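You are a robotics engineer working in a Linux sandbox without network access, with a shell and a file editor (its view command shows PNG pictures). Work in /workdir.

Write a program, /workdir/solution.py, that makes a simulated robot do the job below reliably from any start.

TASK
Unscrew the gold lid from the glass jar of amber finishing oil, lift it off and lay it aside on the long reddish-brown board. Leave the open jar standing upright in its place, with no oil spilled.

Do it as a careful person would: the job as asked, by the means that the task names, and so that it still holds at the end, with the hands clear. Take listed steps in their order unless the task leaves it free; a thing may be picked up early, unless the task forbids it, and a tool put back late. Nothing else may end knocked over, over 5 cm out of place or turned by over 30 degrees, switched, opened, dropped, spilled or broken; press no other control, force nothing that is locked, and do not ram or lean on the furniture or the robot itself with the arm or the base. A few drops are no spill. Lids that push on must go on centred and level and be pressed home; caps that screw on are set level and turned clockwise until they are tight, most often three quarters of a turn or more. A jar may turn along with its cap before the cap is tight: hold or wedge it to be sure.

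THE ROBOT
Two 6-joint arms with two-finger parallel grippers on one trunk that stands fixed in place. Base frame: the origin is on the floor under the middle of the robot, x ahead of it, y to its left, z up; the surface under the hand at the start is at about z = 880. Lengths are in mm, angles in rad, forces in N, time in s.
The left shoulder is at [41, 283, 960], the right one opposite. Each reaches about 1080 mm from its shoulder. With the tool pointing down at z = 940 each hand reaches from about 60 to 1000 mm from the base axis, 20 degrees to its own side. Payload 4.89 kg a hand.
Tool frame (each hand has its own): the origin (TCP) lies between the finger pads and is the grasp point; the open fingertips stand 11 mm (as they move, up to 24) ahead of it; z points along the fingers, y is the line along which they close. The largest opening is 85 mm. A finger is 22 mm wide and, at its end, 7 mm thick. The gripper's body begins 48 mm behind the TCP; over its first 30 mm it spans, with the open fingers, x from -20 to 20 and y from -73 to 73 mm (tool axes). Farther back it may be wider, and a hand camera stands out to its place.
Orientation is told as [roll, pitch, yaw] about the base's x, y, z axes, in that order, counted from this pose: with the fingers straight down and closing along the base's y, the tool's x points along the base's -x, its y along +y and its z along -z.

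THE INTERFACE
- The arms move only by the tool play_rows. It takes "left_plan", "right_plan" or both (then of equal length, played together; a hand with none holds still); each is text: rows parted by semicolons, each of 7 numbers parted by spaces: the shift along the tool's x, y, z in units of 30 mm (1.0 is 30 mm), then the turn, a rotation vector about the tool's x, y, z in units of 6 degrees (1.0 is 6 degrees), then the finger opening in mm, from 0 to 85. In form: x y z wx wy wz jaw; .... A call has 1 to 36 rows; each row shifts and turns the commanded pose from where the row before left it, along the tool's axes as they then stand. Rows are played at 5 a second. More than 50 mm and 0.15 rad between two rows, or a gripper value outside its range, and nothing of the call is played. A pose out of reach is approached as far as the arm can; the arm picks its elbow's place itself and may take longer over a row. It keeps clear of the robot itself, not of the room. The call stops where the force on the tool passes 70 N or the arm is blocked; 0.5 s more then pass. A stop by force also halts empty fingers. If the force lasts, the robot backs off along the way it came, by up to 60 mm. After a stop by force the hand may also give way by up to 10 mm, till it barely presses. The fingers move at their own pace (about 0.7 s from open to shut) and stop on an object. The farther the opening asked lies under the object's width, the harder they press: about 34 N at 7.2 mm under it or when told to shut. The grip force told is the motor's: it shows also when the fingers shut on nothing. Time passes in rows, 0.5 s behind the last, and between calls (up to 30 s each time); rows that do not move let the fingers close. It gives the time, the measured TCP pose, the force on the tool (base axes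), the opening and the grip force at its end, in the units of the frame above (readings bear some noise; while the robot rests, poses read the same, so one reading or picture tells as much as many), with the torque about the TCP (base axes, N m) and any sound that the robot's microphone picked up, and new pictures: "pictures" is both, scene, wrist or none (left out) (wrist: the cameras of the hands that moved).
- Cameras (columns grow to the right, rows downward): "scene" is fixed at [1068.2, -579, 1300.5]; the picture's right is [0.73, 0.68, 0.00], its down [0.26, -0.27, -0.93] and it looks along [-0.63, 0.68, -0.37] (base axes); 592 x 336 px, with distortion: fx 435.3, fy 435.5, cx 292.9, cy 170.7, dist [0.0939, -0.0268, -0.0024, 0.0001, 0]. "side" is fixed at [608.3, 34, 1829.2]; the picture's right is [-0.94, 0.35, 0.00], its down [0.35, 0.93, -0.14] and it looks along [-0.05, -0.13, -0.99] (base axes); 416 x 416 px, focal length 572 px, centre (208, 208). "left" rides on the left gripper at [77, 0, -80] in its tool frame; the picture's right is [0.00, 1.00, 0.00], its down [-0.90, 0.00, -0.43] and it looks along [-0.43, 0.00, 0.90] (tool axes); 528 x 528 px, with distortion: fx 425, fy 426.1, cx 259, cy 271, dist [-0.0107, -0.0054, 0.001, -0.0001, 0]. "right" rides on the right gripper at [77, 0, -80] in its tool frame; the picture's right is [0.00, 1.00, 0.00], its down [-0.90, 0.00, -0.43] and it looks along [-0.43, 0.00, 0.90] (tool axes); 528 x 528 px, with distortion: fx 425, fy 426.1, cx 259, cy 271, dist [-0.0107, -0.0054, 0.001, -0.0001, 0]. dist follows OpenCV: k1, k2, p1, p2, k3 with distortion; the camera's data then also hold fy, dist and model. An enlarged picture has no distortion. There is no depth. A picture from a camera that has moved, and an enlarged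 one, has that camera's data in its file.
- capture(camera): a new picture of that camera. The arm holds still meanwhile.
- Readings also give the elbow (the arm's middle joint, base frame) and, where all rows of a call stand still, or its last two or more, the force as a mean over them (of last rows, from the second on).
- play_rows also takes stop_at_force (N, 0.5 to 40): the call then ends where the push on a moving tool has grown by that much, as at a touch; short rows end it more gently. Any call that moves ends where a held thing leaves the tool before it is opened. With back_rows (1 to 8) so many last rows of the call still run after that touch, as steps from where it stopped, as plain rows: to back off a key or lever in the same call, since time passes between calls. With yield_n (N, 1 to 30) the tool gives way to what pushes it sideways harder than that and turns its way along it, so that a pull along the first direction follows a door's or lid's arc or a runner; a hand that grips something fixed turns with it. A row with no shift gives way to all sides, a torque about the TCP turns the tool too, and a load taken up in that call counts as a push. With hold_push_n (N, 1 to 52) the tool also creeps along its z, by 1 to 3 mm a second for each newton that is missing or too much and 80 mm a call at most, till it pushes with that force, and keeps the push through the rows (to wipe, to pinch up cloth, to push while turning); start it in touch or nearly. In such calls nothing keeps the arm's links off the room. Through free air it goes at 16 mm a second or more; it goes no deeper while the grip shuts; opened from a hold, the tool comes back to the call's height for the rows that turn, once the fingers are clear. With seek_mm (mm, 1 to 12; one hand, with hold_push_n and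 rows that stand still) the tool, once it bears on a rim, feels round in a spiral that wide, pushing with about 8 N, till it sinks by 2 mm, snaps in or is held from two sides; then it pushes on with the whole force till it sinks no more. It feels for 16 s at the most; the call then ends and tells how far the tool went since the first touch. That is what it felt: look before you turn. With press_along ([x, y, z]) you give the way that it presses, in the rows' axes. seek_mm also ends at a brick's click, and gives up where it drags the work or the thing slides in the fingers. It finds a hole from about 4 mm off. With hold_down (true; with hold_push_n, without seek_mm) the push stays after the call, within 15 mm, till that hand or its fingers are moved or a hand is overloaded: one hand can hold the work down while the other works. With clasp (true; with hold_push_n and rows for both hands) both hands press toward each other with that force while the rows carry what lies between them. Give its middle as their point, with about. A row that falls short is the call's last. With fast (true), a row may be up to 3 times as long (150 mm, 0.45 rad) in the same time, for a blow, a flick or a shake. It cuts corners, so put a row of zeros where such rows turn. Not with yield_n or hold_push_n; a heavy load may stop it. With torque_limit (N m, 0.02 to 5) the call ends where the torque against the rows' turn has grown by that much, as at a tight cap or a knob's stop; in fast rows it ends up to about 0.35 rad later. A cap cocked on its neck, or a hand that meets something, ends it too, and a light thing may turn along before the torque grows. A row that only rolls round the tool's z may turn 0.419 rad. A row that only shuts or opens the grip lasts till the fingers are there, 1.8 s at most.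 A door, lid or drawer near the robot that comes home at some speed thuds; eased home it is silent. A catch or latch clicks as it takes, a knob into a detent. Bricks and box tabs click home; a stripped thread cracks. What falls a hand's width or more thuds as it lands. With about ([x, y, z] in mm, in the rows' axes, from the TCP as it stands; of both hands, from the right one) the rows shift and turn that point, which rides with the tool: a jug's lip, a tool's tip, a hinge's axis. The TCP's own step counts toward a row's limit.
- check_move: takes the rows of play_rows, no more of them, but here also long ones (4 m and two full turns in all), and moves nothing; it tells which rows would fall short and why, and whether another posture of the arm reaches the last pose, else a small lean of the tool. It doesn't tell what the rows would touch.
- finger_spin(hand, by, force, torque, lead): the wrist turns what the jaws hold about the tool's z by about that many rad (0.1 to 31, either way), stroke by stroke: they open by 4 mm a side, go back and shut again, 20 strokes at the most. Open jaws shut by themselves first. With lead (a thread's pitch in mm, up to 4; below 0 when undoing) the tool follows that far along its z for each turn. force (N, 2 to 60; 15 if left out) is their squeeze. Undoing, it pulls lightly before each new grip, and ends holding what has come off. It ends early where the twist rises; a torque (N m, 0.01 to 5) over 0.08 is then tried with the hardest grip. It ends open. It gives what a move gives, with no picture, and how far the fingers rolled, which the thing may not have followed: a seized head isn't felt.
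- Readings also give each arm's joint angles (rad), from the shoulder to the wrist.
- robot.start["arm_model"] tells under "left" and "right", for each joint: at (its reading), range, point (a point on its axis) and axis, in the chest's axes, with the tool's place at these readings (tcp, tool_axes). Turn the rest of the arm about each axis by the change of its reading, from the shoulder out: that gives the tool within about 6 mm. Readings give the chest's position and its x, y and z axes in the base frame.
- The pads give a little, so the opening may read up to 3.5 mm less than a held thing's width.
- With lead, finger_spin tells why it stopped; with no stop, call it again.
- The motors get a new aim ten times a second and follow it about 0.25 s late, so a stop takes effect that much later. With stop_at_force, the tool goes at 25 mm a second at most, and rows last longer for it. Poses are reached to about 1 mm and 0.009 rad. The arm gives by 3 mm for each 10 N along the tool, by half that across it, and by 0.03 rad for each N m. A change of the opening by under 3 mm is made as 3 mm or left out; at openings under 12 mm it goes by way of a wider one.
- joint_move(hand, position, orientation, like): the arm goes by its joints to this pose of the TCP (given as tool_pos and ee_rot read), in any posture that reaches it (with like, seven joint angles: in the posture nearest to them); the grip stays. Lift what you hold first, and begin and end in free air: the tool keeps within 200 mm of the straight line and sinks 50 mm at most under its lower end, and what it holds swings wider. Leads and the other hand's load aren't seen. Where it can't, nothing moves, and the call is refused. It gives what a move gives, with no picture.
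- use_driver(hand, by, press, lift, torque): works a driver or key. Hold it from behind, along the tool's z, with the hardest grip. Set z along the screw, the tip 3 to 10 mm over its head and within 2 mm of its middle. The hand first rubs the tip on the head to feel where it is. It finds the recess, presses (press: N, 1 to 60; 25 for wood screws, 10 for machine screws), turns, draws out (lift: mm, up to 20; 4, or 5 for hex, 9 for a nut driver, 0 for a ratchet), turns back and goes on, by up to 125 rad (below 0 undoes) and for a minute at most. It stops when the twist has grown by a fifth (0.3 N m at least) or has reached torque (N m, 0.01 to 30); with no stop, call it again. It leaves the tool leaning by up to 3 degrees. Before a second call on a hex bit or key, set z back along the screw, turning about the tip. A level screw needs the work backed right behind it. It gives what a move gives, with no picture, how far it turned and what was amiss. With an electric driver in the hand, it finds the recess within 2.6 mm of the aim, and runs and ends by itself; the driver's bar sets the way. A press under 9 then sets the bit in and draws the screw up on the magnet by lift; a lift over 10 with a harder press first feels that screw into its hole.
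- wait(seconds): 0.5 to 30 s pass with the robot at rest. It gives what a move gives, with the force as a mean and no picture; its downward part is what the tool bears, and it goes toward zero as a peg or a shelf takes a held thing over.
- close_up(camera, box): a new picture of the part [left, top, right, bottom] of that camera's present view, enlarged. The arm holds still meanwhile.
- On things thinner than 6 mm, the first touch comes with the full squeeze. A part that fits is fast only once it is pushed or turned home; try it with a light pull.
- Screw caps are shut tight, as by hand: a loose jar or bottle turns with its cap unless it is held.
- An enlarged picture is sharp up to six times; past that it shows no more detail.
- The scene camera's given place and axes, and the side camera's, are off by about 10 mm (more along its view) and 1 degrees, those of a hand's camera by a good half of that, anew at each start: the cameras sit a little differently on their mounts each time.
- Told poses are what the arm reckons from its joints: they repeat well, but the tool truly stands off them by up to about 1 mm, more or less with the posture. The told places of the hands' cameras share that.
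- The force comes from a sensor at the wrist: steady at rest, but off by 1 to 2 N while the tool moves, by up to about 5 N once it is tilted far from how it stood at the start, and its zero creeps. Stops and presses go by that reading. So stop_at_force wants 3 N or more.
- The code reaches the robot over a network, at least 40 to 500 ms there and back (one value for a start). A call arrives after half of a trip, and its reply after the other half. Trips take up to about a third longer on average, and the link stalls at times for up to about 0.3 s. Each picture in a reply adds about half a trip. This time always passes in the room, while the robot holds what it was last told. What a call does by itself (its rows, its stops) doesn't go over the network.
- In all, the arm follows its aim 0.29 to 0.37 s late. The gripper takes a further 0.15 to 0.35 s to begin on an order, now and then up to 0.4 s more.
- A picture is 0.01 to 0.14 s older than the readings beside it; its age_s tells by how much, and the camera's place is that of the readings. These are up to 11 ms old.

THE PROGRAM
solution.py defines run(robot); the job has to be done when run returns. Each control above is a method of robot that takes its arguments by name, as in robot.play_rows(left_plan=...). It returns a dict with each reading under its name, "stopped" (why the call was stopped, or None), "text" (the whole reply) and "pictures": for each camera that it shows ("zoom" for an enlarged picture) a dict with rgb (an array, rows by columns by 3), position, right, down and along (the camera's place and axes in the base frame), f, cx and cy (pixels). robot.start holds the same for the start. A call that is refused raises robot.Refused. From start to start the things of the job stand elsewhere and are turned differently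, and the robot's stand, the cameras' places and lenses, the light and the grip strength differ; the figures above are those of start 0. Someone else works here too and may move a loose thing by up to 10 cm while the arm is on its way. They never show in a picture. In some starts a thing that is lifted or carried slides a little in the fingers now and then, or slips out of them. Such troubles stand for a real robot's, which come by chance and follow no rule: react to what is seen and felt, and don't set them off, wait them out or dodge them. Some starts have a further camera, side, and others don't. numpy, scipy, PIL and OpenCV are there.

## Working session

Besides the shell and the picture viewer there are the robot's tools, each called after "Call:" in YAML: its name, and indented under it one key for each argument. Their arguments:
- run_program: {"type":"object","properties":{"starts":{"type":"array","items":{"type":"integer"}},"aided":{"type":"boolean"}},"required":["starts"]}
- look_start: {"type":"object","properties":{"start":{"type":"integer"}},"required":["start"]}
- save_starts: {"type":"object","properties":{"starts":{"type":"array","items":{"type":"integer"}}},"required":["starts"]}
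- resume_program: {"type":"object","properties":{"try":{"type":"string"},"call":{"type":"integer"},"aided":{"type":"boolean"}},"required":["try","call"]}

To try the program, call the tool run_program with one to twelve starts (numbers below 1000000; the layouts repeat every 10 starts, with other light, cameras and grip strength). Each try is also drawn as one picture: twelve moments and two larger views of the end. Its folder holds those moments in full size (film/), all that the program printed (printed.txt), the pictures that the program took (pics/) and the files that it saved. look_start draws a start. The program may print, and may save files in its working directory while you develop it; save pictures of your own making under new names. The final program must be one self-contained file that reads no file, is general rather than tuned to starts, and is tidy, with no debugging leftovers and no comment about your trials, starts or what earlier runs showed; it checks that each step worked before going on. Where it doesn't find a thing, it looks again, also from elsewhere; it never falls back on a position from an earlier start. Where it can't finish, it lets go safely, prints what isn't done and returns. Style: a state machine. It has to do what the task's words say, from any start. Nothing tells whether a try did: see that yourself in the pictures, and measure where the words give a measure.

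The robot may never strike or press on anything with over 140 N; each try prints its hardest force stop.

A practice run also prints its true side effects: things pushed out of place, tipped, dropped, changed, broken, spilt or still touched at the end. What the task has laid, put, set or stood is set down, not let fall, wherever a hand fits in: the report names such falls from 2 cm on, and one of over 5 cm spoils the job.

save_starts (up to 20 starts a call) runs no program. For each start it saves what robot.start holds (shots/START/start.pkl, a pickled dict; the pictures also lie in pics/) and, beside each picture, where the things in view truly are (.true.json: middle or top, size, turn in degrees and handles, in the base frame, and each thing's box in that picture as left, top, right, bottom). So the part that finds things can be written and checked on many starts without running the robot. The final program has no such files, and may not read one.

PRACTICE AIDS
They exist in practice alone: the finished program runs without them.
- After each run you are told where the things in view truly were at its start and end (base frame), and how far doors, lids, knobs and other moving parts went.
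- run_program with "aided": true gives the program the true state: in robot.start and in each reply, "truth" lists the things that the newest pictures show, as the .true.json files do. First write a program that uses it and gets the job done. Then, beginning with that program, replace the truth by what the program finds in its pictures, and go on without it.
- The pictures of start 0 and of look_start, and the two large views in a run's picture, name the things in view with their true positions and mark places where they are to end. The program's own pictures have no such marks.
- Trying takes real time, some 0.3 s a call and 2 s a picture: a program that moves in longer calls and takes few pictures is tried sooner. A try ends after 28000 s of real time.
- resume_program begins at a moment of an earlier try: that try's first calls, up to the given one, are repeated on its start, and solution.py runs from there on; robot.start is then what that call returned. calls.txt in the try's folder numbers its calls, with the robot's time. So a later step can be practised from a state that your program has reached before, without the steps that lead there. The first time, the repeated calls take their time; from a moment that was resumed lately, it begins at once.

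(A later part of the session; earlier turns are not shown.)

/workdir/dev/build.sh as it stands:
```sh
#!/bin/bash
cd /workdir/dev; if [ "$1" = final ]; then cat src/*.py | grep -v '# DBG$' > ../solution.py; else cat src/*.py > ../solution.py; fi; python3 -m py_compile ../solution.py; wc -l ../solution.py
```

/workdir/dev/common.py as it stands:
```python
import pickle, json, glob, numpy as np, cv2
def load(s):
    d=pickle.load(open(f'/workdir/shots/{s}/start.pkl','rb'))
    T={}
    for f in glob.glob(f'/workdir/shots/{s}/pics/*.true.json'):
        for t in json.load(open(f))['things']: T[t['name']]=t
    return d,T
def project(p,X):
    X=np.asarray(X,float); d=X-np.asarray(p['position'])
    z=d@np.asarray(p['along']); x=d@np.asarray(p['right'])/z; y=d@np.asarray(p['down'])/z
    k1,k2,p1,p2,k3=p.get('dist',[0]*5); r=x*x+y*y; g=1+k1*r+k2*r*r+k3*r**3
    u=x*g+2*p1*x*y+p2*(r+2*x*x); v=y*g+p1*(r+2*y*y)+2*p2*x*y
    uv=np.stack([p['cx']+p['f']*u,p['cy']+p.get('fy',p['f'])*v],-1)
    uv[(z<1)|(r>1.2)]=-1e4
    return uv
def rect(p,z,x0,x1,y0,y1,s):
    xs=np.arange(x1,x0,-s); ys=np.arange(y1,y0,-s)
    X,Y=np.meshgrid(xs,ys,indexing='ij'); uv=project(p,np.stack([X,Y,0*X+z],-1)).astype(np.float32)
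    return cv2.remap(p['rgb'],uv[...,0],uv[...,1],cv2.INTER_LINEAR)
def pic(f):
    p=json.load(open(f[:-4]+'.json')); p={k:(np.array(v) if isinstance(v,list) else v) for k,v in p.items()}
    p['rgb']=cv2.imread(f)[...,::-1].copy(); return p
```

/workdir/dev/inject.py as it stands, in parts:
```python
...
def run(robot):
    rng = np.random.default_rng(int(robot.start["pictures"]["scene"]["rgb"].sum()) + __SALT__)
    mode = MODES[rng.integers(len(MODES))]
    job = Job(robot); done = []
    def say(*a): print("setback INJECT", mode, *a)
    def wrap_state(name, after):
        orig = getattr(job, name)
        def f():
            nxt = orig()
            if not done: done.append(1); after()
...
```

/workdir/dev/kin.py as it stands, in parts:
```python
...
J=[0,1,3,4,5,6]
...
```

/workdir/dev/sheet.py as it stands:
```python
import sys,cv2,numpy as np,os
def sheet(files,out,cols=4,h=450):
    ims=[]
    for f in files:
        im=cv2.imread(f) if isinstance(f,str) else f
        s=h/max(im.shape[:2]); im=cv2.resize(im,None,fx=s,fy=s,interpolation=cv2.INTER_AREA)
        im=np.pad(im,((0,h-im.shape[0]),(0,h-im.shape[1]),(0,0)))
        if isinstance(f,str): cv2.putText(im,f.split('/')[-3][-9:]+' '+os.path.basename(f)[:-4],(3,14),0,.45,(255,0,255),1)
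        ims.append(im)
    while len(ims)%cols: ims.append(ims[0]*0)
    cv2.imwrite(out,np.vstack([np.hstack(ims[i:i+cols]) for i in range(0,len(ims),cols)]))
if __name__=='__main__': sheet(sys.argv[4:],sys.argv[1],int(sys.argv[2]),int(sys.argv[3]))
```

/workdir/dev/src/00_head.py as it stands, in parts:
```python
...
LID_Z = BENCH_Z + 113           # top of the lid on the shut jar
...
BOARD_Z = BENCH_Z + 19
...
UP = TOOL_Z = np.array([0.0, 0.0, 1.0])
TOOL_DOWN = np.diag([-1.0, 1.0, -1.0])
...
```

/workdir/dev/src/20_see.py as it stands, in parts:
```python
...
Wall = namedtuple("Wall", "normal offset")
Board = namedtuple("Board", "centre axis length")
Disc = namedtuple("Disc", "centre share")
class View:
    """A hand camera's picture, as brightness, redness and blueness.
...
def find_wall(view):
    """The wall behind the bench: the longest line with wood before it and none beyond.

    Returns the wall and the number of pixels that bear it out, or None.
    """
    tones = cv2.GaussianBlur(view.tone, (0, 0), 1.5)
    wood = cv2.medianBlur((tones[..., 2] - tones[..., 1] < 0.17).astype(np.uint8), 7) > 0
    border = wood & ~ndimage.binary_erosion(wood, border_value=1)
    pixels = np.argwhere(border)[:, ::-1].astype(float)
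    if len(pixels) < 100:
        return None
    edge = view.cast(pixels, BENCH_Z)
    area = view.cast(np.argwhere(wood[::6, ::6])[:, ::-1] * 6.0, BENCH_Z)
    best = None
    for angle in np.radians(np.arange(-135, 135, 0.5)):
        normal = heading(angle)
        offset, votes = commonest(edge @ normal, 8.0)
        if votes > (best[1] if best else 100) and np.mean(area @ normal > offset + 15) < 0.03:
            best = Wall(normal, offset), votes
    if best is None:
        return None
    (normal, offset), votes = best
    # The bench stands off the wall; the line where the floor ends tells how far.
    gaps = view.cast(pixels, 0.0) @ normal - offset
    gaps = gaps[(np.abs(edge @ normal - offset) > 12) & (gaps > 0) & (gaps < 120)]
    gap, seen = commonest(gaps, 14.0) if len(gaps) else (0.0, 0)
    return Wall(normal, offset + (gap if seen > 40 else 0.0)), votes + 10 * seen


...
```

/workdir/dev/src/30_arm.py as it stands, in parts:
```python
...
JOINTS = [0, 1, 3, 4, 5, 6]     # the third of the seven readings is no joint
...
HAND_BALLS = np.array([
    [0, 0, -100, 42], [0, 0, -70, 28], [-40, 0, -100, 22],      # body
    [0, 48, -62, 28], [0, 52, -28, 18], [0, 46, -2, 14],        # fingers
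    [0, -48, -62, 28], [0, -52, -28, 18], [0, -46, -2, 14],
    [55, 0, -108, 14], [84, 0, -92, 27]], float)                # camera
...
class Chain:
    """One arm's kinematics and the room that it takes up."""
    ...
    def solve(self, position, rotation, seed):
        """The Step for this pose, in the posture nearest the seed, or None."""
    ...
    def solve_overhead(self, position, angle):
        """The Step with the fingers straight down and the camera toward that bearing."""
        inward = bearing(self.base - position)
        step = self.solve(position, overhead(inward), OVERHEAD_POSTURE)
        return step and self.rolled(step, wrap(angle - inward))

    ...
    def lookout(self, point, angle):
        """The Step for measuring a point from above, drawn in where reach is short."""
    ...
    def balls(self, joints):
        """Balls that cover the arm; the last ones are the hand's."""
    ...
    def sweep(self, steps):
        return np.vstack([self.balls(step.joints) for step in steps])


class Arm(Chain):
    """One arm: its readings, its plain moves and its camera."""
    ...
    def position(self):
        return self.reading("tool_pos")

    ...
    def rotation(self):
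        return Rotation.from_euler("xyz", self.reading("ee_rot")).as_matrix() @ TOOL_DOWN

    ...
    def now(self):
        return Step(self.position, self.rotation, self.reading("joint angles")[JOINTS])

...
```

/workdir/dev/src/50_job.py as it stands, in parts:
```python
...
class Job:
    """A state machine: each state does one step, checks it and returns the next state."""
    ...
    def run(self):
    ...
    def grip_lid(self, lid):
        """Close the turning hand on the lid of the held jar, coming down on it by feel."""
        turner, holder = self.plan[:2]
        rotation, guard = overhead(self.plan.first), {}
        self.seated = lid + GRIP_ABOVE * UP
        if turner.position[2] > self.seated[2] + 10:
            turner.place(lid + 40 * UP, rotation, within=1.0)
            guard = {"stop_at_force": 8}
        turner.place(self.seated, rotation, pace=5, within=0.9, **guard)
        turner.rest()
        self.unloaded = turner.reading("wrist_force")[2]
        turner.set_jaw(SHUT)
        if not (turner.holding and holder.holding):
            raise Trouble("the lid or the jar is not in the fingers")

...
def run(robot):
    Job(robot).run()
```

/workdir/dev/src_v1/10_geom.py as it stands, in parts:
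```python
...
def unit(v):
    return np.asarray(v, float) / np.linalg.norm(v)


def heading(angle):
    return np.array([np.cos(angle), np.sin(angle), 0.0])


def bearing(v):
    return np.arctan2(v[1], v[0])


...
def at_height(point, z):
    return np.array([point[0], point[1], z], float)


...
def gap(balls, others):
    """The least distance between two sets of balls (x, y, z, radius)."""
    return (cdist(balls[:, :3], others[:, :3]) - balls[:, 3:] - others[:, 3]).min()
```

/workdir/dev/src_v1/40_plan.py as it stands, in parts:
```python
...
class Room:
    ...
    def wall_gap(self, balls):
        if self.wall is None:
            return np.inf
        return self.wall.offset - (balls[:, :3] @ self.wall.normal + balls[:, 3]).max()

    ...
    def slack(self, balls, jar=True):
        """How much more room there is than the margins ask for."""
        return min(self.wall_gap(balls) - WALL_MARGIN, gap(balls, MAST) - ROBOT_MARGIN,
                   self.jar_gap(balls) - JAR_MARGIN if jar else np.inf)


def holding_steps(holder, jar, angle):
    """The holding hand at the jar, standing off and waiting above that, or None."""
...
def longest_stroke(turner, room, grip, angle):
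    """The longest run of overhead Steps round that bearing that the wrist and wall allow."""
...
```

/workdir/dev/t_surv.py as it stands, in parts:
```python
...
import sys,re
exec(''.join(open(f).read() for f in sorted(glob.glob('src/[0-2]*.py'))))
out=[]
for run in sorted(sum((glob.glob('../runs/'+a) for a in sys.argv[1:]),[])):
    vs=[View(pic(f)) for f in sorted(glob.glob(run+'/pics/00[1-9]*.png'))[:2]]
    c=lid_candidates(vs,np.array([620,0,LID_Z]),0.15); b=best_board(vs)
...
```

Call:
run_program:
  starts: [20,21,22,23,24,25,26,28]
  aided: true

```text
start 20: the program ran to its end; ended at 129 s after 78 calls; force stops 0; side effects: none; picture: runs/011_start20/film.png
truly, at the start (base frame, mm): finishing oil jar middle [703.0, 0.0, 935.0], turned 61.0 degrees; cherry board middle [704.0, -173.0, 889.0], turned 45.0 degrees; waxing block middle [580.0, 170.0, 892.0], turned 45.0 degrees; oil jar lid middle [703.0, 0.0, 986.0], turned 61.0 degrees; oil dish middle [449.0, 11.0, 895.0], turned 45.0 degrees; rough-faced maple board middle [781.0, -251.0, 891.0], turned 45.0 degrees; oiling block middle [764.0, -410.0, 893.0], turned 135.0 degrees
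truly, at the end (base frame, mm): finishing oil jar middle [703.0, 0.0, 935.0], turned 61.0 degrees; cherry board middle [704.0, -173.0, 889.0], turned 45.0 degrees; oil jar lid middle [673.0, -201.0, 906.0], turned -162.0 degrees; waxing block middle [580.0, 170.0, 892.0], turned 45.0 degrees; rough-faced maple board middle [781.0, -251.0, 891.0], turned 45.0 degrees; oil dish middle [449.0, 11.0, 895.0], turned 45.0 degrees; oiling block middle [764.0, -410.0, 893.0], turned 135.0 degrees; top finishing chest drawer middle [697.0, -251.0, 748.0], slid to 0.0 (shut 0.0, open 373.0); beeswax block middle [961.0, -212.0, 893.0], turned 135.0 degrees; cotton rag middle [965.0, -421.0, 883.0], its own corners [[786.0, -424.0, 881.0], [958.0, -594.0, 882.0], [1141.0, -417.0, 881.0], [969.0, -242.0, 880.0]], 96% lying open
truly, parts that move: top finishing chest drawer slides from 0 (shut) to 373 (open) mm: 0 at the start, 0 to 0 on the way, 0 at the end; second finishing chest drawer slides from 0 (shut) to 373 (open) mm: 0 at the start, 0 to 0 on the way, 0 at the end
setback INJECT D [ 7.67 94.83  0.  ]
Done: the lid lies on the board and the open jar stands in its place.

start 21: the program ran to its end; ended at 129 s after 82 calls; force stops 0; side effects: none; picture: runs/011_start21/film.png
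truly, at the start (base frame, mm): finishing oil jar middle [576.0, -79.0, 935.0], turned -137.0 degrees; cherry board middle [704.0, -103.0, 889.0], turned 45.0 degrees; oil jar lid middle [576.0, -79.0, 986.0], turned -137.0 degrees; oil dish middle [449.0, 81.0, 895.0], turned 45.0 degrees; waxing block middle [580.0, 240.0, 892.0], turned 45.0 degrees; oiling block middle [764.0, -339.0, 893.0], turned 135.0 degrees; rough-faced maple board middle [781.0, -180.0, 891.0], turned 45.0 degrees
truly, at the end (base frame, mm): finishing oil jar middle [576.0, -79.0, 935.0], turned -137.0 degrees; cherry board middle [704.0, -103.0, 889.0], turned 45.0 degrees; oil jar lid middle [752.0, -54.0, 906.0], turned 0.0 degrees; oil dish middle [449.0, 81.0, 895.0], turned 45.0 degrees; rough-faced maple board middle [781.0, -180.0, 891.0], turned 45.0 degrees; beeswax block middle [961.0, -142.0, 893.0], turned 135.0 degrees; waxing block middle [580.0, 240.0, 892.0], turned 45.0 degrees; oiling block middle [764.0, -339.0, 893.0], turned 135.0 degrees; cotton rag middle [965.0, -350.0, 883.0], its own corners [[786.0, -354.0, 881.0], [958.0, -523.0, 882.0], [1141.0, -346.0, 881.0], [969.0, -171.0, 880.0]], 96% lying open
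truly, parts that move: top finishing chest drawer slides from 0 (shut) to 373 (open) mm: 0 at the start, 0 to 0 on the way, 0 at the end
setback INJECT E [60.65 15.21  0.  ]
  the jar now stands at [575. -76.]
Done: the lid lies on the board and the open jar stands in its place.

start 22: the program ran to its end; ended at 133 s after 82 calls; force stops 0; side effects: none; picture: runs/011_start22/film.png
truly, at the start (base frame, mm): finishing oil jar middle [525.0, -42.0, 935.0], turned -167.0 degrees; cherry board middle [653.0, -79.0, 889.0], turned 43.0 degrees; waxing block middle [580.0, 240.0, 892.0], turned 45.0 degrees; oil dish middle [449.0, 81.0, 895.0], turned 45.0 degrees; oil jar lid middle [525.0, -42.0, 986.0], turned -167.0 degrees; oiling block middle [764.0, -339.0, 893.0], turned 135.0 degrees; rough-faced maple board middle [781.0, -180.0, 891.0], turned 45.0 degrees
truly, at the end (base frame, mm): finishing oil jar middle [524.0, -43.0, 935.0], turned -166.0 degrees; cherry board middle [653.0, -79.0, 889.0], turned 43.0 degrees; oil jar lid middle [692.0, -44.0, 906.0], turned -31.0 degrees; oil dish middle [449.0, 81.0, 895.0], turned 45.0 degrees; rough-faced maple board middle [781.0, -180.0, 891.0], turned 45.0 degrees; waxing block middle [580.0, 240.0, 892.0], turned 45.0 degrees; beeswax block middle [961.0, -142.0, 893.0], turned 135.0 degrees; top finishing chest drawer middle [697.0, -180.0, 748.0], slid to 0.0 (shut 0.0, open 373.0); oiling block middle [764.0, -339.0, 893.0], turned 135.0 degrees; cotton rag middle [965.0, -350.0, 883.0], its own corners [[786.0, -354.0, 881.0], [958.0, -523.0, 882.0], [1141.0, -346.0, 881.0], [969.0, -171.0, 880.0]], 96% lying open
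truly, parts that move: top finishing chest drawer slides from 0 (shut) to 373 (open) mm: 0 at the start, 0 to 0 on the way, 0 at the end; second finishing chest drawer slides from 0 (shut) to 373 (open) mm: 0 at the start, 0 to 0 on the way, 0 at the end
setback INJECT E [-35.3   35.63   0.  ]
  the jar now stands at [519. -43.]
Done: the lid lies on the board and the open jar stands in its place.

start 23: the program ran to its end; ended at 144 s after 86 calls; force stops 0; side effects: none; picture: runs/011_start23/film.png
truly, at the start (base frame, mm): finishing oil jar middle [635.0, 49.0, 935.0], turned 108.0 degrees; cherry board middle [632.0, -235.0, 889.0], turned -129.0 degrees; waxing block middle [580.0, 170.0, 892.0], turned 45.0 degrees; oil jar lid middle [635.0, 49.0, 986.0], turned 108.0 degrees; oil dish middle [449.0, 11.0, 895.0], turned 45.0 degrees; rough-faced maple board middle [781.0, -251.0, 891.0], turned 45.0 degrees
truly, at the end (base frame, mm): finishing oil jar middle [634.0, 48.0, 935.0], turned 107.0 degrees; cherry board middle [632.0, -235.0, 889.0], turned -129.0 degrees; oil jar lid middle [636.0, -222.0, 906.0], turned -115.0 degrees; waxing block middle [580.0, 170.0, 892.0], turned 45.0 degrees; oil dish middle [449.0, 11.0, 895.0], turned 45.0 degrees; rough-faced maple board middle [781.0, -251.0, 891.0], turned 45.0 degrees; oiling block middle [764.0, -410.0, 893.0], turned 135.0 degrees; beeswax block middle [961.0, -212.0, 893.0], turned 135.0 degrees; cotton rag middle [965.0, -421.0, 883.0], its own corners [[786.0, -424.0, 881.0], [958.0, -594.0, 882.0], [1141.0, -417.0, 881.0], [969.0, -242.0, 880.0]], 96% lying open
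truly, parts that move: top finishing chest drawer slides from 0 (shut) to 373 (open) mm: 0 at the start, 0 to 0 on the way, 0 at the end
setback INJECT F [-65.75 -21.29   0.  ]
  the jar now stands at [635.  48.]
Done: the lid lies on the board and the open jar stands in its place.

start 24: the program ran to its end; ended at 179 s after 92 calls; force stops 0; side effects: none; picture: runs/011_start24/film.png
truly, at the start (base frame, mm): finishing oil jar middle [526.0, -86.0, 935.0], turned -46.0 degrees; cherry board middle [739.0, -138.0, 889.0], turned 45.0 degrees; waxing block middle [615.0, 205.0, 892.0], turned 45.0 degrees; oil dish middle [484.0, 46.0, 895.0], turned 45.0 degrees; oil jar lid middle [526.0, -86.0, 986.0], turned -46.0 degrees
truly, at the end (base frame, mm): finishing oil jar middle [526.0, -86.0, 935.0], turned -45.0 degrees; cherry board middle [739.0, -138.0, 889.0], turned 45.0 degrees; oil jar lid middle [742.0, -135.0, 906.0], turned 160.0 degrees; oil dish middle [484.0, 46.0, 895.0], turned 45.0 degrees; rough-faced maple board middle [817.0, -216.0, 891.0], turned 45.0 degrees; oiling block middle [799.0, -375.0, 893.0], turned 135.0 degrees; beeswax block middle [997.0, -177.0, 893.0], turned 135.0 degrees; top finishing chest drawer middle [732.0, -215.0, 748.0], slid to 0.0 (shut 0.0, open 373.0); waxing block middle [615.0, 205.0, 892.0], turned 45.0 degrees; cotton rag middle [1000.0, -386.0, 883.0], its own corners [[821.0, -389.0, 881.0], [993.0, -559.0, 882.0], [1177.0, -381.0, 881.0], [1004.0, -207.0, 880.0]], 96% lying open
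truly, parts that move: top finishing chest drawer slides from 0 (shut) to 373 (open) mm: 0 at the start, 0 to 0 on the way, 0 at the end
setback INJECT F [-76.2   26.04   0.  ]
  the jar now stands at [526. -87.]
Done: the lid lies on the board and the open jar stands in its place.

start 25: the program ran to its end; ended at 122 s after 80 calls; force stops 0; side effects: none; picture: runs/011_start25/film.png
truly, at the start (base frame, mm): finishing oil jar middle [710.0, 225.0, 935.0], turned 80.0 degrees; cherry board middle [739.0, -67.0, 889.0], turned 45.0 degrees; oil jar lid middle [710.0, 225.0, 986.0], turned 80.0 degrees; waxing block middle [615.0, 276.0, 892.0], turned 45.0 degrees; oil dish middle [484.0, 117.0, 895.0], turned 45.0 degrees
truly, at the end (base frame, mm): finishing oil jar middle [710.0, 224.0, 935.0], turned 80.0 degrees; cherry board middle [739.0, -67.0, 889.0], turned 45.0 degrees; oil jar lid middle [676.0, -131.0, 906.0], turned -32.0 degrees; oil dish middle [484.0, 117.0, 895.0], turned 45.0 degrees; rough-faced maple board middle [817.0, -145.0, 891.0], turned 45.0 degrees; oiling block middle [799.0, -304.0, 893.0], turned 135.0 degrees; top finishing chest drawer middle [732.0, -145.0, 748.0], slid to 0.0 (shut 0.0, open 373.0); waxing block middle [615.0, 276.0, 892.0], turned 45.0 degrees; beeswax block middle [997.0, -106.0, 893.0], turned 135.0 degrees; cotton rag middle [1001.0, -315.0, 883.0], its own corners [[821.0, -318.0, 881.0], [993.0, -488.0, 882.0], [1177.0, -311.0, 881.0], [1004.0, -136.0, 880.0]], 96% lying open
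truly, parts that move: top finishing chest drawer slides from 0 (shut) to 373 (open) mm: 0 at the start, 0 to 0 on the way, 0 at the end; second finishing chest drawer slides from 0 (shut) to 373 (open) mm: 0 at the start, 0 to 0 on the way, 0 at the end
setback INJECT D [-85.4 -36.7   0. ]
Done: the lid lies on the board and the open jar stands in its place.

start 26: the program ran to its end; ended at 144 s after 80 calls; force stops 0; side effects: none; picture: runs/011_start26/film.png
truly, at the start (base frame, mm): finishing oil jar middle [450.0, -78.0, 935.0], turned -10.0 degrees; cherry board middle [706.0, -16.0, 889.0], turned -128.0 degrees; oil dish middle [449.0, 81.0, 895.0], turned 45.0 degrees; oil jar lid middle [450.0, -78.0, 986.0], turned -10.0 degrees; waxing block middle [580.0, 240.0, 892.0], turned 45.0 degrees; oiling block middle [764.0, -339.0, 893.0], turned 135.0 degrees; rough-faced maple board middle [781.0, -180.0, 891.0], turned 45.0 degrees
truly, at the end (base frame, mm): finishing oil jar middle [450.0, -79.0, 935.0], turned -11.0 degrees; cherry board middle [706.0, -16.0, 889.0], turned -128.0 degrees; oil jar lid middle [691.0, -37.0, 906.0], turned 148.0 degrees; oil dish middle [449.0, 81.0, 895.0], turned 45.0 degrees; rough-faced maple board middle [781.0, -180.0, 891.0], turned 45.0 degrees; top finishing chest drawer middle [697.0, -180.0, 748.0], slid to 0.0 (shut 0.0, open 373.0); beeswax block middle [961.0, -141.0, 893.0], turned 135.0 degrees; waxing block middle [580.0, 240.0, 892.0], turned 45.0 degrees; oiling block middle [764.0, -339.0, 893.0], turned 135.0 degrees; cotton rag middle [965.0, -350.0, 883.0], its own corners [[786.0, -354.0, 881.0], [958.0, -523.0, 882.0], [1142.0, -346.0, 881.0], [969.0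, -171.0, 880.0]], 96% lying open
truly, parts that move: top finishing chest drawer slides from 0 (shut) to 373 (open) mm: 0 at the start, 0 to 0 on the way, 0 at the end
setback INJECT D [ 18.62 -60.65   0.  ]
Done: the lid lies on the board and the open jar stands in its place.

start 28: the program ran to its end; ended at 140 s after 77 calls; force stops 0; side effects: none; picture: runs/011_start28/film.png
truly, at the start (base frame, mm): finishing oil jar middle [591.0, -88.0, 935.0], turned -6.0 degrees; cherry board middle [709.0, -158.0, 889.0], turned 40.0 degrees; waxing block middle [615.0, 205.0, 892.0], turned 45.0 degrees; oil dish middle [484.0, 46.0, 895.0], turned 45.0 degrees; oil jar lid middle [591.0, -88.0, 986.0], turned -6.0 degrees; oiling block middle [799.0, -375.0, 893.0], turned 135.0 degrees; rough-faced maple board middle [817.0, -216.0, 891.0], turned 45.0 degrees
truly, at the end (base frame, mm): finishing oil jar middle [592.0, -86.0, 935.0], turned -6.0 degrees; cherry board middle [709.0, -158.0, 889.0], turned 40.0 degrees; oil jar lid middle [665.0, -196.0, 906.0], turned 139.0 degrees; oil dish middle [484.0, 46.0, 895.0], turned 45.0 degrees; rough-faced maple board middle [817.0, -216.0, 891.0], turned 45.0 degrees; oiling block middle [799.0, -375.0, 893.0], turned 135.0 degrees; waxing block middle [615.0, 205.0, 892.0], turned 45.0 degrees; top finishing chest drawer middle [732.0, -215.0, 748.0], slid to 0.0 (shut 0.0, open 373.0); beeswax block middle [997.0, -177.0, 893.0], turned 135.0 degrees; cotton rag middle [1001.0, -385.0, 883.0], its own corners [[821.0, -389.0, 881.0], [993.0, -559.0, 882.0], [1177.0, -381.0, 881.0], [1004.0, -207.0, 880.0]], 96% lying open
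truly, parts that move: top finishing chest drawer slides from 0 (shut) to 373 (open) mm: 0 at the start, 0 to 0 on the way, 0 at the end; second finishing chest drawer slides from 0 (shut) to 373 (open) mm: 0 at the start, 0 to 0 on the way, 0 at the end
setback INJECT D [-20.91 -63.99   0.  ]
Done: the lid lies on the board and the open jar stands in its place.
```

```bash
cd /workdir; grep -ho "TORQUE.*" runs/011*/log.txt
```

```text
TORQUE [0.53 0.62 0.63 0.63 0.62 0.5  0.52 0.47 0.43 0.39 0.36 0.29] grip 40.7 40.5 [69.0, 0.0]
TORQUE [0.41 0.59 0.61 0.61 0.62 0.58 0.54 0.48 0.44 0.41 0.38 0.33] grip 38.0 38.9 [68.0, 0.0]
TORQUE [0.16 0.41 0.61 0.62 0.57 0.63 0.6  0.54 0.51 0.47 0.42 0.37] grip 35.9 37.2 [67.0, 1.0]
TORQUE [0.41 0.5  0.64 0.63 0.61 0.56 0.51 0.47 0.43 0.39 0.33 0.3 ] grip 37.0 38.3 [69.0, 359.0]
TORQUE [0.42 0.59 0.61 0.63 0.58 0.46 0.38 0.16 0.28 0.59 0.56 0.59] grip 31.1 37.5 [59.0, 1.0]
TORQUE [0.34 0.62 0.61 0.58 0.6  0.48 0.51 0.45 0.44 0.36 0.33 0.27] grip 30.0 29.3 [69.0, 0.0]
TORQUE [0.59 0.62 0.61 0.61 0.6  0.56 0.52 0.46 0.42 0.38 0.33 0.28] grip 39.7 39.3 [69.0, 359.0]
TORQUE [0.37 0.63 0.62 0.63 0.61 0.55 0.53 0.48 0.43 0.27 0.34 0.25] grip 37.8 37.1 [70.0, 1.0]
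```

```bash
cd /workdir/dev; ./build.sh; cat > t_sim.py <<'EOF'
import os; os.environ['OMP_NUM_THREADS']=os.environ['OPENBLAS_NUM_THREADS']='1'
from common import *
import sys,time,builtins
exec(''.join(l for f in sorted(glob.glob('src/[0-5]*.py')) for l in open(f) if not l.rstrip().endswith('# DBG')))
np.set_printoptions(precision=0,suppress=True,linewidth=220)
LOG=[]
def print(*a,**k): LOG.append(' '.join(map(str,a)))
starts=[{k:v for k,v in load(s)[0].items() if k!='pictures'} for s in range(10)]
N,T_=unit([1,1,0]),unit([1,-1,0])
class Fake:
    class Refused(Exception): pass
    def __init__(s,d,jar,board,wall):
        s.start=d; s.r=dict(d); s.jar,s.board,s.wall=jar,board,wall; s.ch={n:Chain(d,n) for n in('left','right')}
        for c in s.ch.values(): c.limits=c.limits+[-.13,.13]
        s.lid=jar.copy(); s.minwall=s.minarm=999
    def pose(s,n): return np.array(s.r[n+'_tool_pos']),Rotation.from_euler('xyz',s.r[n+'_ee_rot']).as_matrix()@TOOL_DOWN,np.array(s.r[n+'_joint angles'])[JOINTS]
    def put(s,n,st):
        s.r[n+'_tool_pos']=st.position; s.r[n+'_ee_rot']=Rotation.from_matrix(st.rotation@TOOL_DOWN.T).as_euler('xyz'); s.r[n+'_joint angles']=np.insert(st.joints,2,0)
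        b=[s.ch[k].balls(s.pose(k)[2]) for k in s.ch]; s.minarm=min(s.minarm,gap(*b)); b=np.vstack(b); s.minwall=min(s.minwall,s.wall.offset-(b[:,:3]@s.wall.normal+b[:,3]).max())
    def play_rows(s,**k):
        n='left' if 'left_plan' in k else 'right'; stop=None
        for row in k[n+'_plan'].split(';'):
            v=np.array(row.split(),float); p,R,q=s.pose(n)
            if np.linalg.norm(v[:3])*30>50 or np.radians(np.linalg.norm(v[3:6])*6)>.15: raise s.Refused('row too long')
            st=s.ch[n].solve(p+R@v[:3]*30,R@Rotation.from_rotvec(np.radians(v[3:6]*6)).as_matrix(),q)
            if st is None: stop='unreachable'; break
            s.put(n,st); s.r[n+'_width']=85 if v[6]>80 else 67; s.r[n+'_grasp_force']=0 if v[6]>80 else 30
            if v[6]<1 and R[2,2]<-.9: s.lid=st.position-5*UP
            if k.get('stop_at_force')==4 and st.position[2]<918: stop='touch'; break
        return dict(s.r,stopped=stop)
    def joint_move(s,hand,position,orientation,like):
        s.put(hand,s.ch[hand].solve(np.array(position),Rotation.from_euler('xyz',orientation).as_matrix()@TOOL_DOWN,np.array(like)[JOINTS])); return dict(s.r,stopped=None)
class FV:
    wood=0
    def __init__(s,arm): s.origin=arm.position+arm.rotation@[77,0,-80]; s.arm=arm
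    def level_with(s,p,z): return at_height(p,z)
Arm.look=lambda a:FV(a)
Job.look_past_lid=lambda j:FV(j.carrier)
find_wall=lambda v:(Wall(F.wall.normal,F.wall.offset-15),1000)
best_board=lambda vs:F.board
lid_candidates=lambda vs,c,l=0:[Disc(F.lid+[5,-4,0],.9)]
fit_lid=lambda v,g,r,scales=0:Disc(F.lid.copy(),1)
true_up=lambda s:(F.jar.copy(),np.zeros(3))
PROF=np.random.rand(110,109,3).astype('f4')
jar_profile=lambda v,j,margin=0:PROF if margin else PROF[10:-10,10:-10]
def find_board(v,least):
    b=F.board
    if least>100: return b
    a=np.clip((v.arm.position+v.arm.rotation[:,0]*50-b.centre)@b.axis,-135,135); return Board(b.centre+a*b.axis,b.axis,95)
def case(i,wide):
    r=np.random.default_rng(i)
    off=(r.integers(-1,3) if wide else r.integers(2))*np.array([35,35,0])+(r.integers(-1,3) if wide else r.integers(2))*np.array([0,70,0]); dish=np.array([449,11,0])+off
    while 1:
        n,t=r.uniform(-130,255),r.uniform(-50,290) if wide else r.uniform(30,240)
        bn,bt,by=(50,310,45) if r.random()<.3 else (r.uniform(-50,120),r.uniform(230,320),r.uniform(20,70))
        jar=at_height(dish+n*N+t*T_,LID_Z); b=Board(at_height(dish+bn*N+bt*T_,BOARD_Z),heading(np.radians(by)),357)
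        o=jar-b.centre
        if np.hypot(max(abs(o@b.axis)-180,0),max(abs(o@np.cross(UP,b.axis))-40,0))>45 and np.hypot(n,t)>95: break
    return starts[i%10],jar,b,Wall(N,dish@N+375),(n,t)
if __name__=='__main__':
    wide=int(sys.argv[1]); ids=eval(sys.argv[2]); bad=0; mw=ma=999
    for i in ids:
        d,jar,b,w,nt=case(i,wide); F=Fake(d,jar,b,w); LOG.clear(); J=Job(F); J.run(); mw=min(mw,F.minwall); ma=min(ma,F.minarm)
        sb=[(LOG[k-1-('[' not in LOG[k-1])].split()[-1],l[11:]) for k,l in enumerate(LOG) if 'setback' in l]
        bad+=not J.laid
        if sb or not J.laid or F.minwall<10 or F.minarm<5: builtins.print(i,'OK' if J.laid else 'FAIL','jar',jar[:2],'nt',np.array(nt),'gaps %.0f %.0f'%(F.minwall,F.minarm),J.plan and J.plan.turner.name,list(dict.fromkeys(sb))[:2],flush=True)
        if len(ids)==1: builtins.print('\n'.join(LOG))
    builtins.print('failed',bad,'of',len(ids),'least wall gap %.0f, arm gap %.0f'%(mw,ma))
EOF
(timeout 550 python3 t_sim.py 0 'range(100)' > /tmp/sim0.txt 2>&1 &  timeout 550 python3 t_sim.py 1 'range(100,180)' > /tmp/sim1.txt 2>&1; wait); cut -c1-200 /tmp/sim0.txt | tail -25; cut -c1-200 /tmp/sim1.txt | tail -30
```

```text
1264 ../solution.py
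76 OK jar [783. 170.] nt [249. 173.] gaps 21 1 left []
77 OK jar [565.  82.] nt [82. 81.] gaps 192 1 right []
78 OK jar [739. 105.] nt [222. 139.] gaps 57 1 right []
79 OK jar [ 535. -150.] nt [-102.  224.] gaps 107 1 right []
80 OK jar [424.   2.] nt [-123.   38.] gaps 190 1 right []
81 OK jar [ 446. -117.] nt [-93.  88.] gaps 171 1 right []
82 OK jar [678. 203.] nt [199.  76.] gaps 64 1 left []
83 OK jar [ 519. -148.] nt [-113.  162.] gaps 92 1 right []
84 OK jar [770. 137.] nt [217. 187.] gaps 47 1 left []
85 OK jar [610.  -7.] nt [ 52. 127.] gaps 36 1 right []
86 OK jar [552. -41.] nt [-62. 159.] gaps 233 1 right []
87 OK jar [652. 191.] nt [172.  66.] gaps 98 1 right []
88 OK jar [707.  22.] nt [141. 175.] gaps 134 1 right []
89 OK jar [731. 104.] nt [166. 184.] gaps 109 1 right []
90 OK jar [676.  42.] nt [133. 139.] gaps 140 1 right []
91 OK jar [783.  59.] nt [220. 202.] gaps 41 1 left []
92 OK jar [451. -64.] nt [-101.  104.] gaps 158 1 right []
93 OK jar [629.  83.] nt [ 79. 126.] gaps 141 1 right []
94 OK jar [700.   5.] nt [174. 182.] gaps 96 1 right []
95 OK jar [661. 183.] nt [222.  77.] gaps 36 1 right []
96 OK jar [694. 121.] nt [153. 145.] gaps 123 1 right []
97 OK jar [573.   8.] nt [ 36. 139.] gaps 200 1 right []
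98 OK jar [621. 189.] nt [198.  45.] gaps 73 1 right []
99 OK jar [643.  81.] nt [ 88. 138.] gaps 156 1 right []
failed 1 of 100 least wall gap -14, arm gap 1
151 OK jar [707. 131.] nt [218.  97.] gaps 60 1 right []
152 OK jar [641. 111.] nt [207.  15.] gaps 67 1 right []
153 OK jar [678. 338.] nt [244.  29.] gaps 20 1 left []
154 OK jar [550. 155.] nt [124.  19.] gaps 146 1 right []
155 OK jar [600.  59.] nt [190.  73.] gaps -63 1 right []
156 OK jar [416. -68.] nt [-128.  -17.] gaps 209 1 right []
157 OK jar [616.  59.] nt [202.  84.] gaps 76 1 right []
158 OK jar [677. 163.] nt [170. 152.] gaps 93 1 left []
159 OK jar [635. 235.] nt [92. 73.] gaps 172 1 left []
160 OK jar [533.  64.] nt [97. 71.] gaps 91 1 right []
161 OK jar [646. 164.] nt [148.  31.] gaps 123 1 right []
162 OK jar [ 575. -172.] nt [-40. 169.] gaps 109 1 right []
163 OK jar [466. -35.] nt [-119.  143.] gaps 141 1 right []
164 OK jar [748.  -6.] nt [200. 174.] gaps 74 1 right []
165 OK jar [658. 229.] nt [252.  -6.] gaps 24 1 left []
166 OK jar [607. -29.] nt [-65. 190.] gaps 227 1 right []
167 OK jar [707.  -7.] nt [120. 145.] gaps 147 1 right []
168 OK jar [619. 181.] nt [240.   0.] gaps 38 1 right []
169 OK jar [710. 121.] nt [163. 107.] gaps 112 1 right []
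170 FAIL jar [859. 219.] nt [239. 242.] gaps 289 258 None [('take_places', 'both hands cannot get at the jar where it stands')]
171 OK jar [729.  31.] nt [162. 134.] gaps 117 1 right []
172 OK jar [714.  -6.] nt [225. 150.] gaps 57 1 right []
173 OK jar [ 666. -198.] nt [-44. 252.] gaps 92 1 right []
174 OK jar [769. 135.] nt [215. 238.] gaps 48 1 left []
175 OK jar [463.  14.] nt [-87.  57.] gaps 85 1 right []
176 OK jar [453. -68.] nt [-103.  158.] gaps 209 1 right []
177 OK jar [585. -68.] nt [ -9. 152.] gaps 138 1 right []
178 OK jar [370. 141.] nt [-112.  -49.] gaps 269 1 right []
179 OK jar [626. 330.] nt [153.  -2.] gaps 111 1 left []
failed 2 of 80 least wall gap -63, arm gap 1
```

```bash
cd /workdir/dev; sed -i 's/F.minarm<5/F.minarm<0/' t_sim.py; cat /tmp/sim0.txt /tmp/sim1.txt | grep -E "FAIL|\[\(|gaps (-[0-9]+|[0-9]) |gaps [0-9]+ -" | cut -c1-220
```

```text
20 FAIL jar [785.  98.] nt [250. 176.] gaps 140 258 None [('take_places', 'both hands cannot get at the jar where it stands')]
35 OK jar [ 472. -181.] nt [-119.  152.] gaps -14 1 right []
65 OK jar [575. -17.] nt [ 70. 109.] gaps -14 1 right []
113 OK jar [772. -31.] nt [248. 208.] gaps -7 1 right []
132 FAIL jar [804.  80.] nt [250. 153.] gaps 158 251 None [('take_places', 'both hands cannot get at the jar where it stands')]
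149 OK jar [549.  60.] nt [155. -13.] gaps 8 1 right []
155 OK jar [600.  59.] nt [190.  73.] gaps -63 1 right []
170 FAIL jar [859. 219.] nt [239. 242.] gaps 289 258 None [('take_places', 'both hands cannot get at the jar where it stands')]
```

```bash
cd /workdir/dev; cat > t_why.py <<'EOF'
from t_sim import *
P=builtins.print
for i,w in ((20,0),(132,1),(170,1),(113,1),(35,0),(155,1)):
    d,jar,b,wall,nt=case(i,w); F=Fake(d,jar,b,wall); J=Job(F); room=J.room; room.jar=jar+[5,-4,0]; room.wall=Wall(wall.normal,wall.offset-15)
    P(i,jar,'start wall gaps',[round(room.wall_gap(a.balls(a.now.joints))+15) for a in J.arms],J.arms[0].base)
    if i not in (20,132,170): continue
    for turner,holder in (J.arms,J.arms[::-1]):
        inward=bearing(turner.base-room.jar); grip=turner.solve_overhead(at_height(room.jar,LID_Z+5),inward); lo=turner.lookout(room.jar,inward)
        P(' ',turner.name,grip and round(grip.joints[2],2),bool(lo),end=': ')
        if not(grip and lo): P(); continue
        for a in bearing(room.jar-holder.base)+np.radians(np.arange(-60,61,10)):
            h=holding_steps(holder,room.jar,a)
            if not h: P('-',end=' '); continue
            held=holder.sweep(h)
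            P('%d:(%d,%d,%d)'%(np.degrees(a),len(longest_stroke(turner,room,grip,a)),min(gap(held,turner.balls(s.joints)[:-len(HAND_BALLS)]) for s in (grip,lo))-22,room.slack(held,False)),end=' ')
        P()
EOF
python3 t_why.py
```

```text
20 [785.  98. 993.] start wall gaps [476, 140] [  60. -420.  960.]
  right None False: 
  left 0.86 True: - -14:(0,-10,51) -4:(0,6,56) 5:(0,6,62) 15:(0,6,69) 25:(0,6,76) 35:(0,6,84) 45:(0,6,92) 55:(0,6,84) 65:(0,6,76) 75:(0,6,69) - - 
132 [804.  80. 993.] start wall gaps [510, 158] [  60. -420.  960.]
  right None False: 
  left 0.71 True: - -16:(0,-24,50) -6:(0,6,55) 3:(0,6,61) 13:(0,6,68) 23:(0,6,75) 33:(0,6,83) 43:(0,6,91) 53:(0,6,85) 63:(0,6,77) 73:(0,6,70) - - 
170 [859. 219. 993.] start wall gaps [624, 289] [  60. -420.  960.]
  right None False: 
  left 0.67 True: - - - - - - - - - - - - - 
113 [772. -31. 993.] start wall gaps [376, -7] [  60. -420.  960.]
35 [ 472. -181.  993.] start wall gaps [367, -14] [  60. -420.  960.]
155 [600.  59. 993.] start wall gaps [317, -63] [  60. -420.  960.]
```

```bash
cd /workdir/dev; cat > t_wall.py <<'EOF'
from common import *
import sys,re
exec(''.join(open(f).read() for f in sorted(glob.glob('src/[0-2]*.py'))).replace("    return Wall(normal, offset + (gap","    print('(%d v%d gap %d seen %d)'%(offset-TW,votes,gap,seen),end=' ')\n    return Wall(normal, offset + (gap"))
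W=[700,750,750,700,750,800,750,750,750,700]
for run in sorted(sum((glob.glob('../runs/'+a) for a in sys.argv[1:]),[])):
    TW=W[int(run.split('start')[1])%10]
    vs=[View(pic(f)) for f in sorted(glob.glob(run+'/pics/00[1-9]*.png'))[:2]]
    print(run[17:],end=' '); w=[x for x in map(find_wall,vs) if x]; print(end='\n')
EOF
python3 t_wall.py '00[4567]*'; python3 sheet.py /tmp/a.png 4 380 $(for r in 006_start12 007_start22 007_start25 007_start20; do ls ../runs/$r/pics/00[1-9]*.png | head -2; done)
```

```text
0 (-83 v322 gap 69 seen 120) (-74 v338 gap 66 seen 126) 
5 (-76 v309 gap 72 seen 167) (-73 v274 gap 62 seen 180) 
1 (-69 v340 gap 52 seen 57) (-78 v314 gap 73 seen 33) 
2 (-64 v361 gap 62 seen 94) (-87 v363 gap 50 seen 84) 
3 (-79 v356 gap 79 seen 134) (-75 v308 gap 62 seen 155) 
4 (-87 v345 gap 66 seen 112) (-86 v353 gap 60 seen 108) 
6 (-81 v328 gap 65 seen 70) (-81 v305 gap 70 seen 60) 
7 (-78 v362 gap 69 seen 92) (-75 v365 gap 79 seen 85) 
8 (-73 v333 gap 79 seen 171) (-80 v352 gap 73 seen 90) 
9 (-82 v364 gap 62 seen 121) (-79 v317 gap 61 seen 146) 
10 (-102 v334 gap 49 seen 107) (-75 v326 gap 66 seen 148) 
11 (-83 v364 gap 65 seen 132) (-80 v356 gap 63 seen 73) 
12 (-83 v364 gap 13 seen 95) (-81 v366 gap 57 seen 91) 
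13 (-73 v339 gap 76 seen 150) (-78 v326 gap 73 seen 157) 
14 (-99 v337 gap 78 seen 102) (-60 v336 gap 67 seen 75) 
15 (-90 v313 gap 75 seen 138) (-76 v294 gap 68 seen 119) 
16 (-74 v310 gap 59 seen 72) (-73 v319 gap 71 seen 54) 
17 (-82 v358 gap 85 seen 96) (-77 v365 gap 62 seen 87) 
18 (-91 v346 gap 72 seen 114) (-74 v362 gap 66 seen 80) 
19 (-89 v349 gap 80 seen 132) (-82 v316 gap 61 seen 152) 
20 (-82 v328 gap 74 seen 123) (-72 v332 gap 58 seen 137) 
21 (-78 v358 gap 64 seen 82) (-58 v358 gap 71 seen 66) 
22 (-90 v361 gap 73 seen 93) (-72 v367 gap 72 seen 86) 
23 (-68 v355 gap 61 seen 126) (-78 v319 gap 66 seen 154) 
24 (-79 v343 gap 73 seen 115) (-75 v374 gap 67 seen 95) 
25 (-79 v306 gap 69 seen 162) (-79 v280 gap 67 seen 159) 
26 (-71 v310 gap 65 seen 127) (-61 v332 gap 70 seen 76) 
27 (-66 v364 gap 68 seen 94) (-76 v369 gap 68 seen 88) 
28 (-89 v336 gap 77 seen 111) (-86 v357 gap 77 seen 95) 
29 (-71 v353 gap 74 seen 143) (-74 v320 gap 62 seen 173) 
30 (-86 v320 gap 64 seen 114) (-86 v329 gap 67 seen 133) 
31 (-83 v364 gap 69 seen 116) (-72 v358 gap 65 seen 72) 
```

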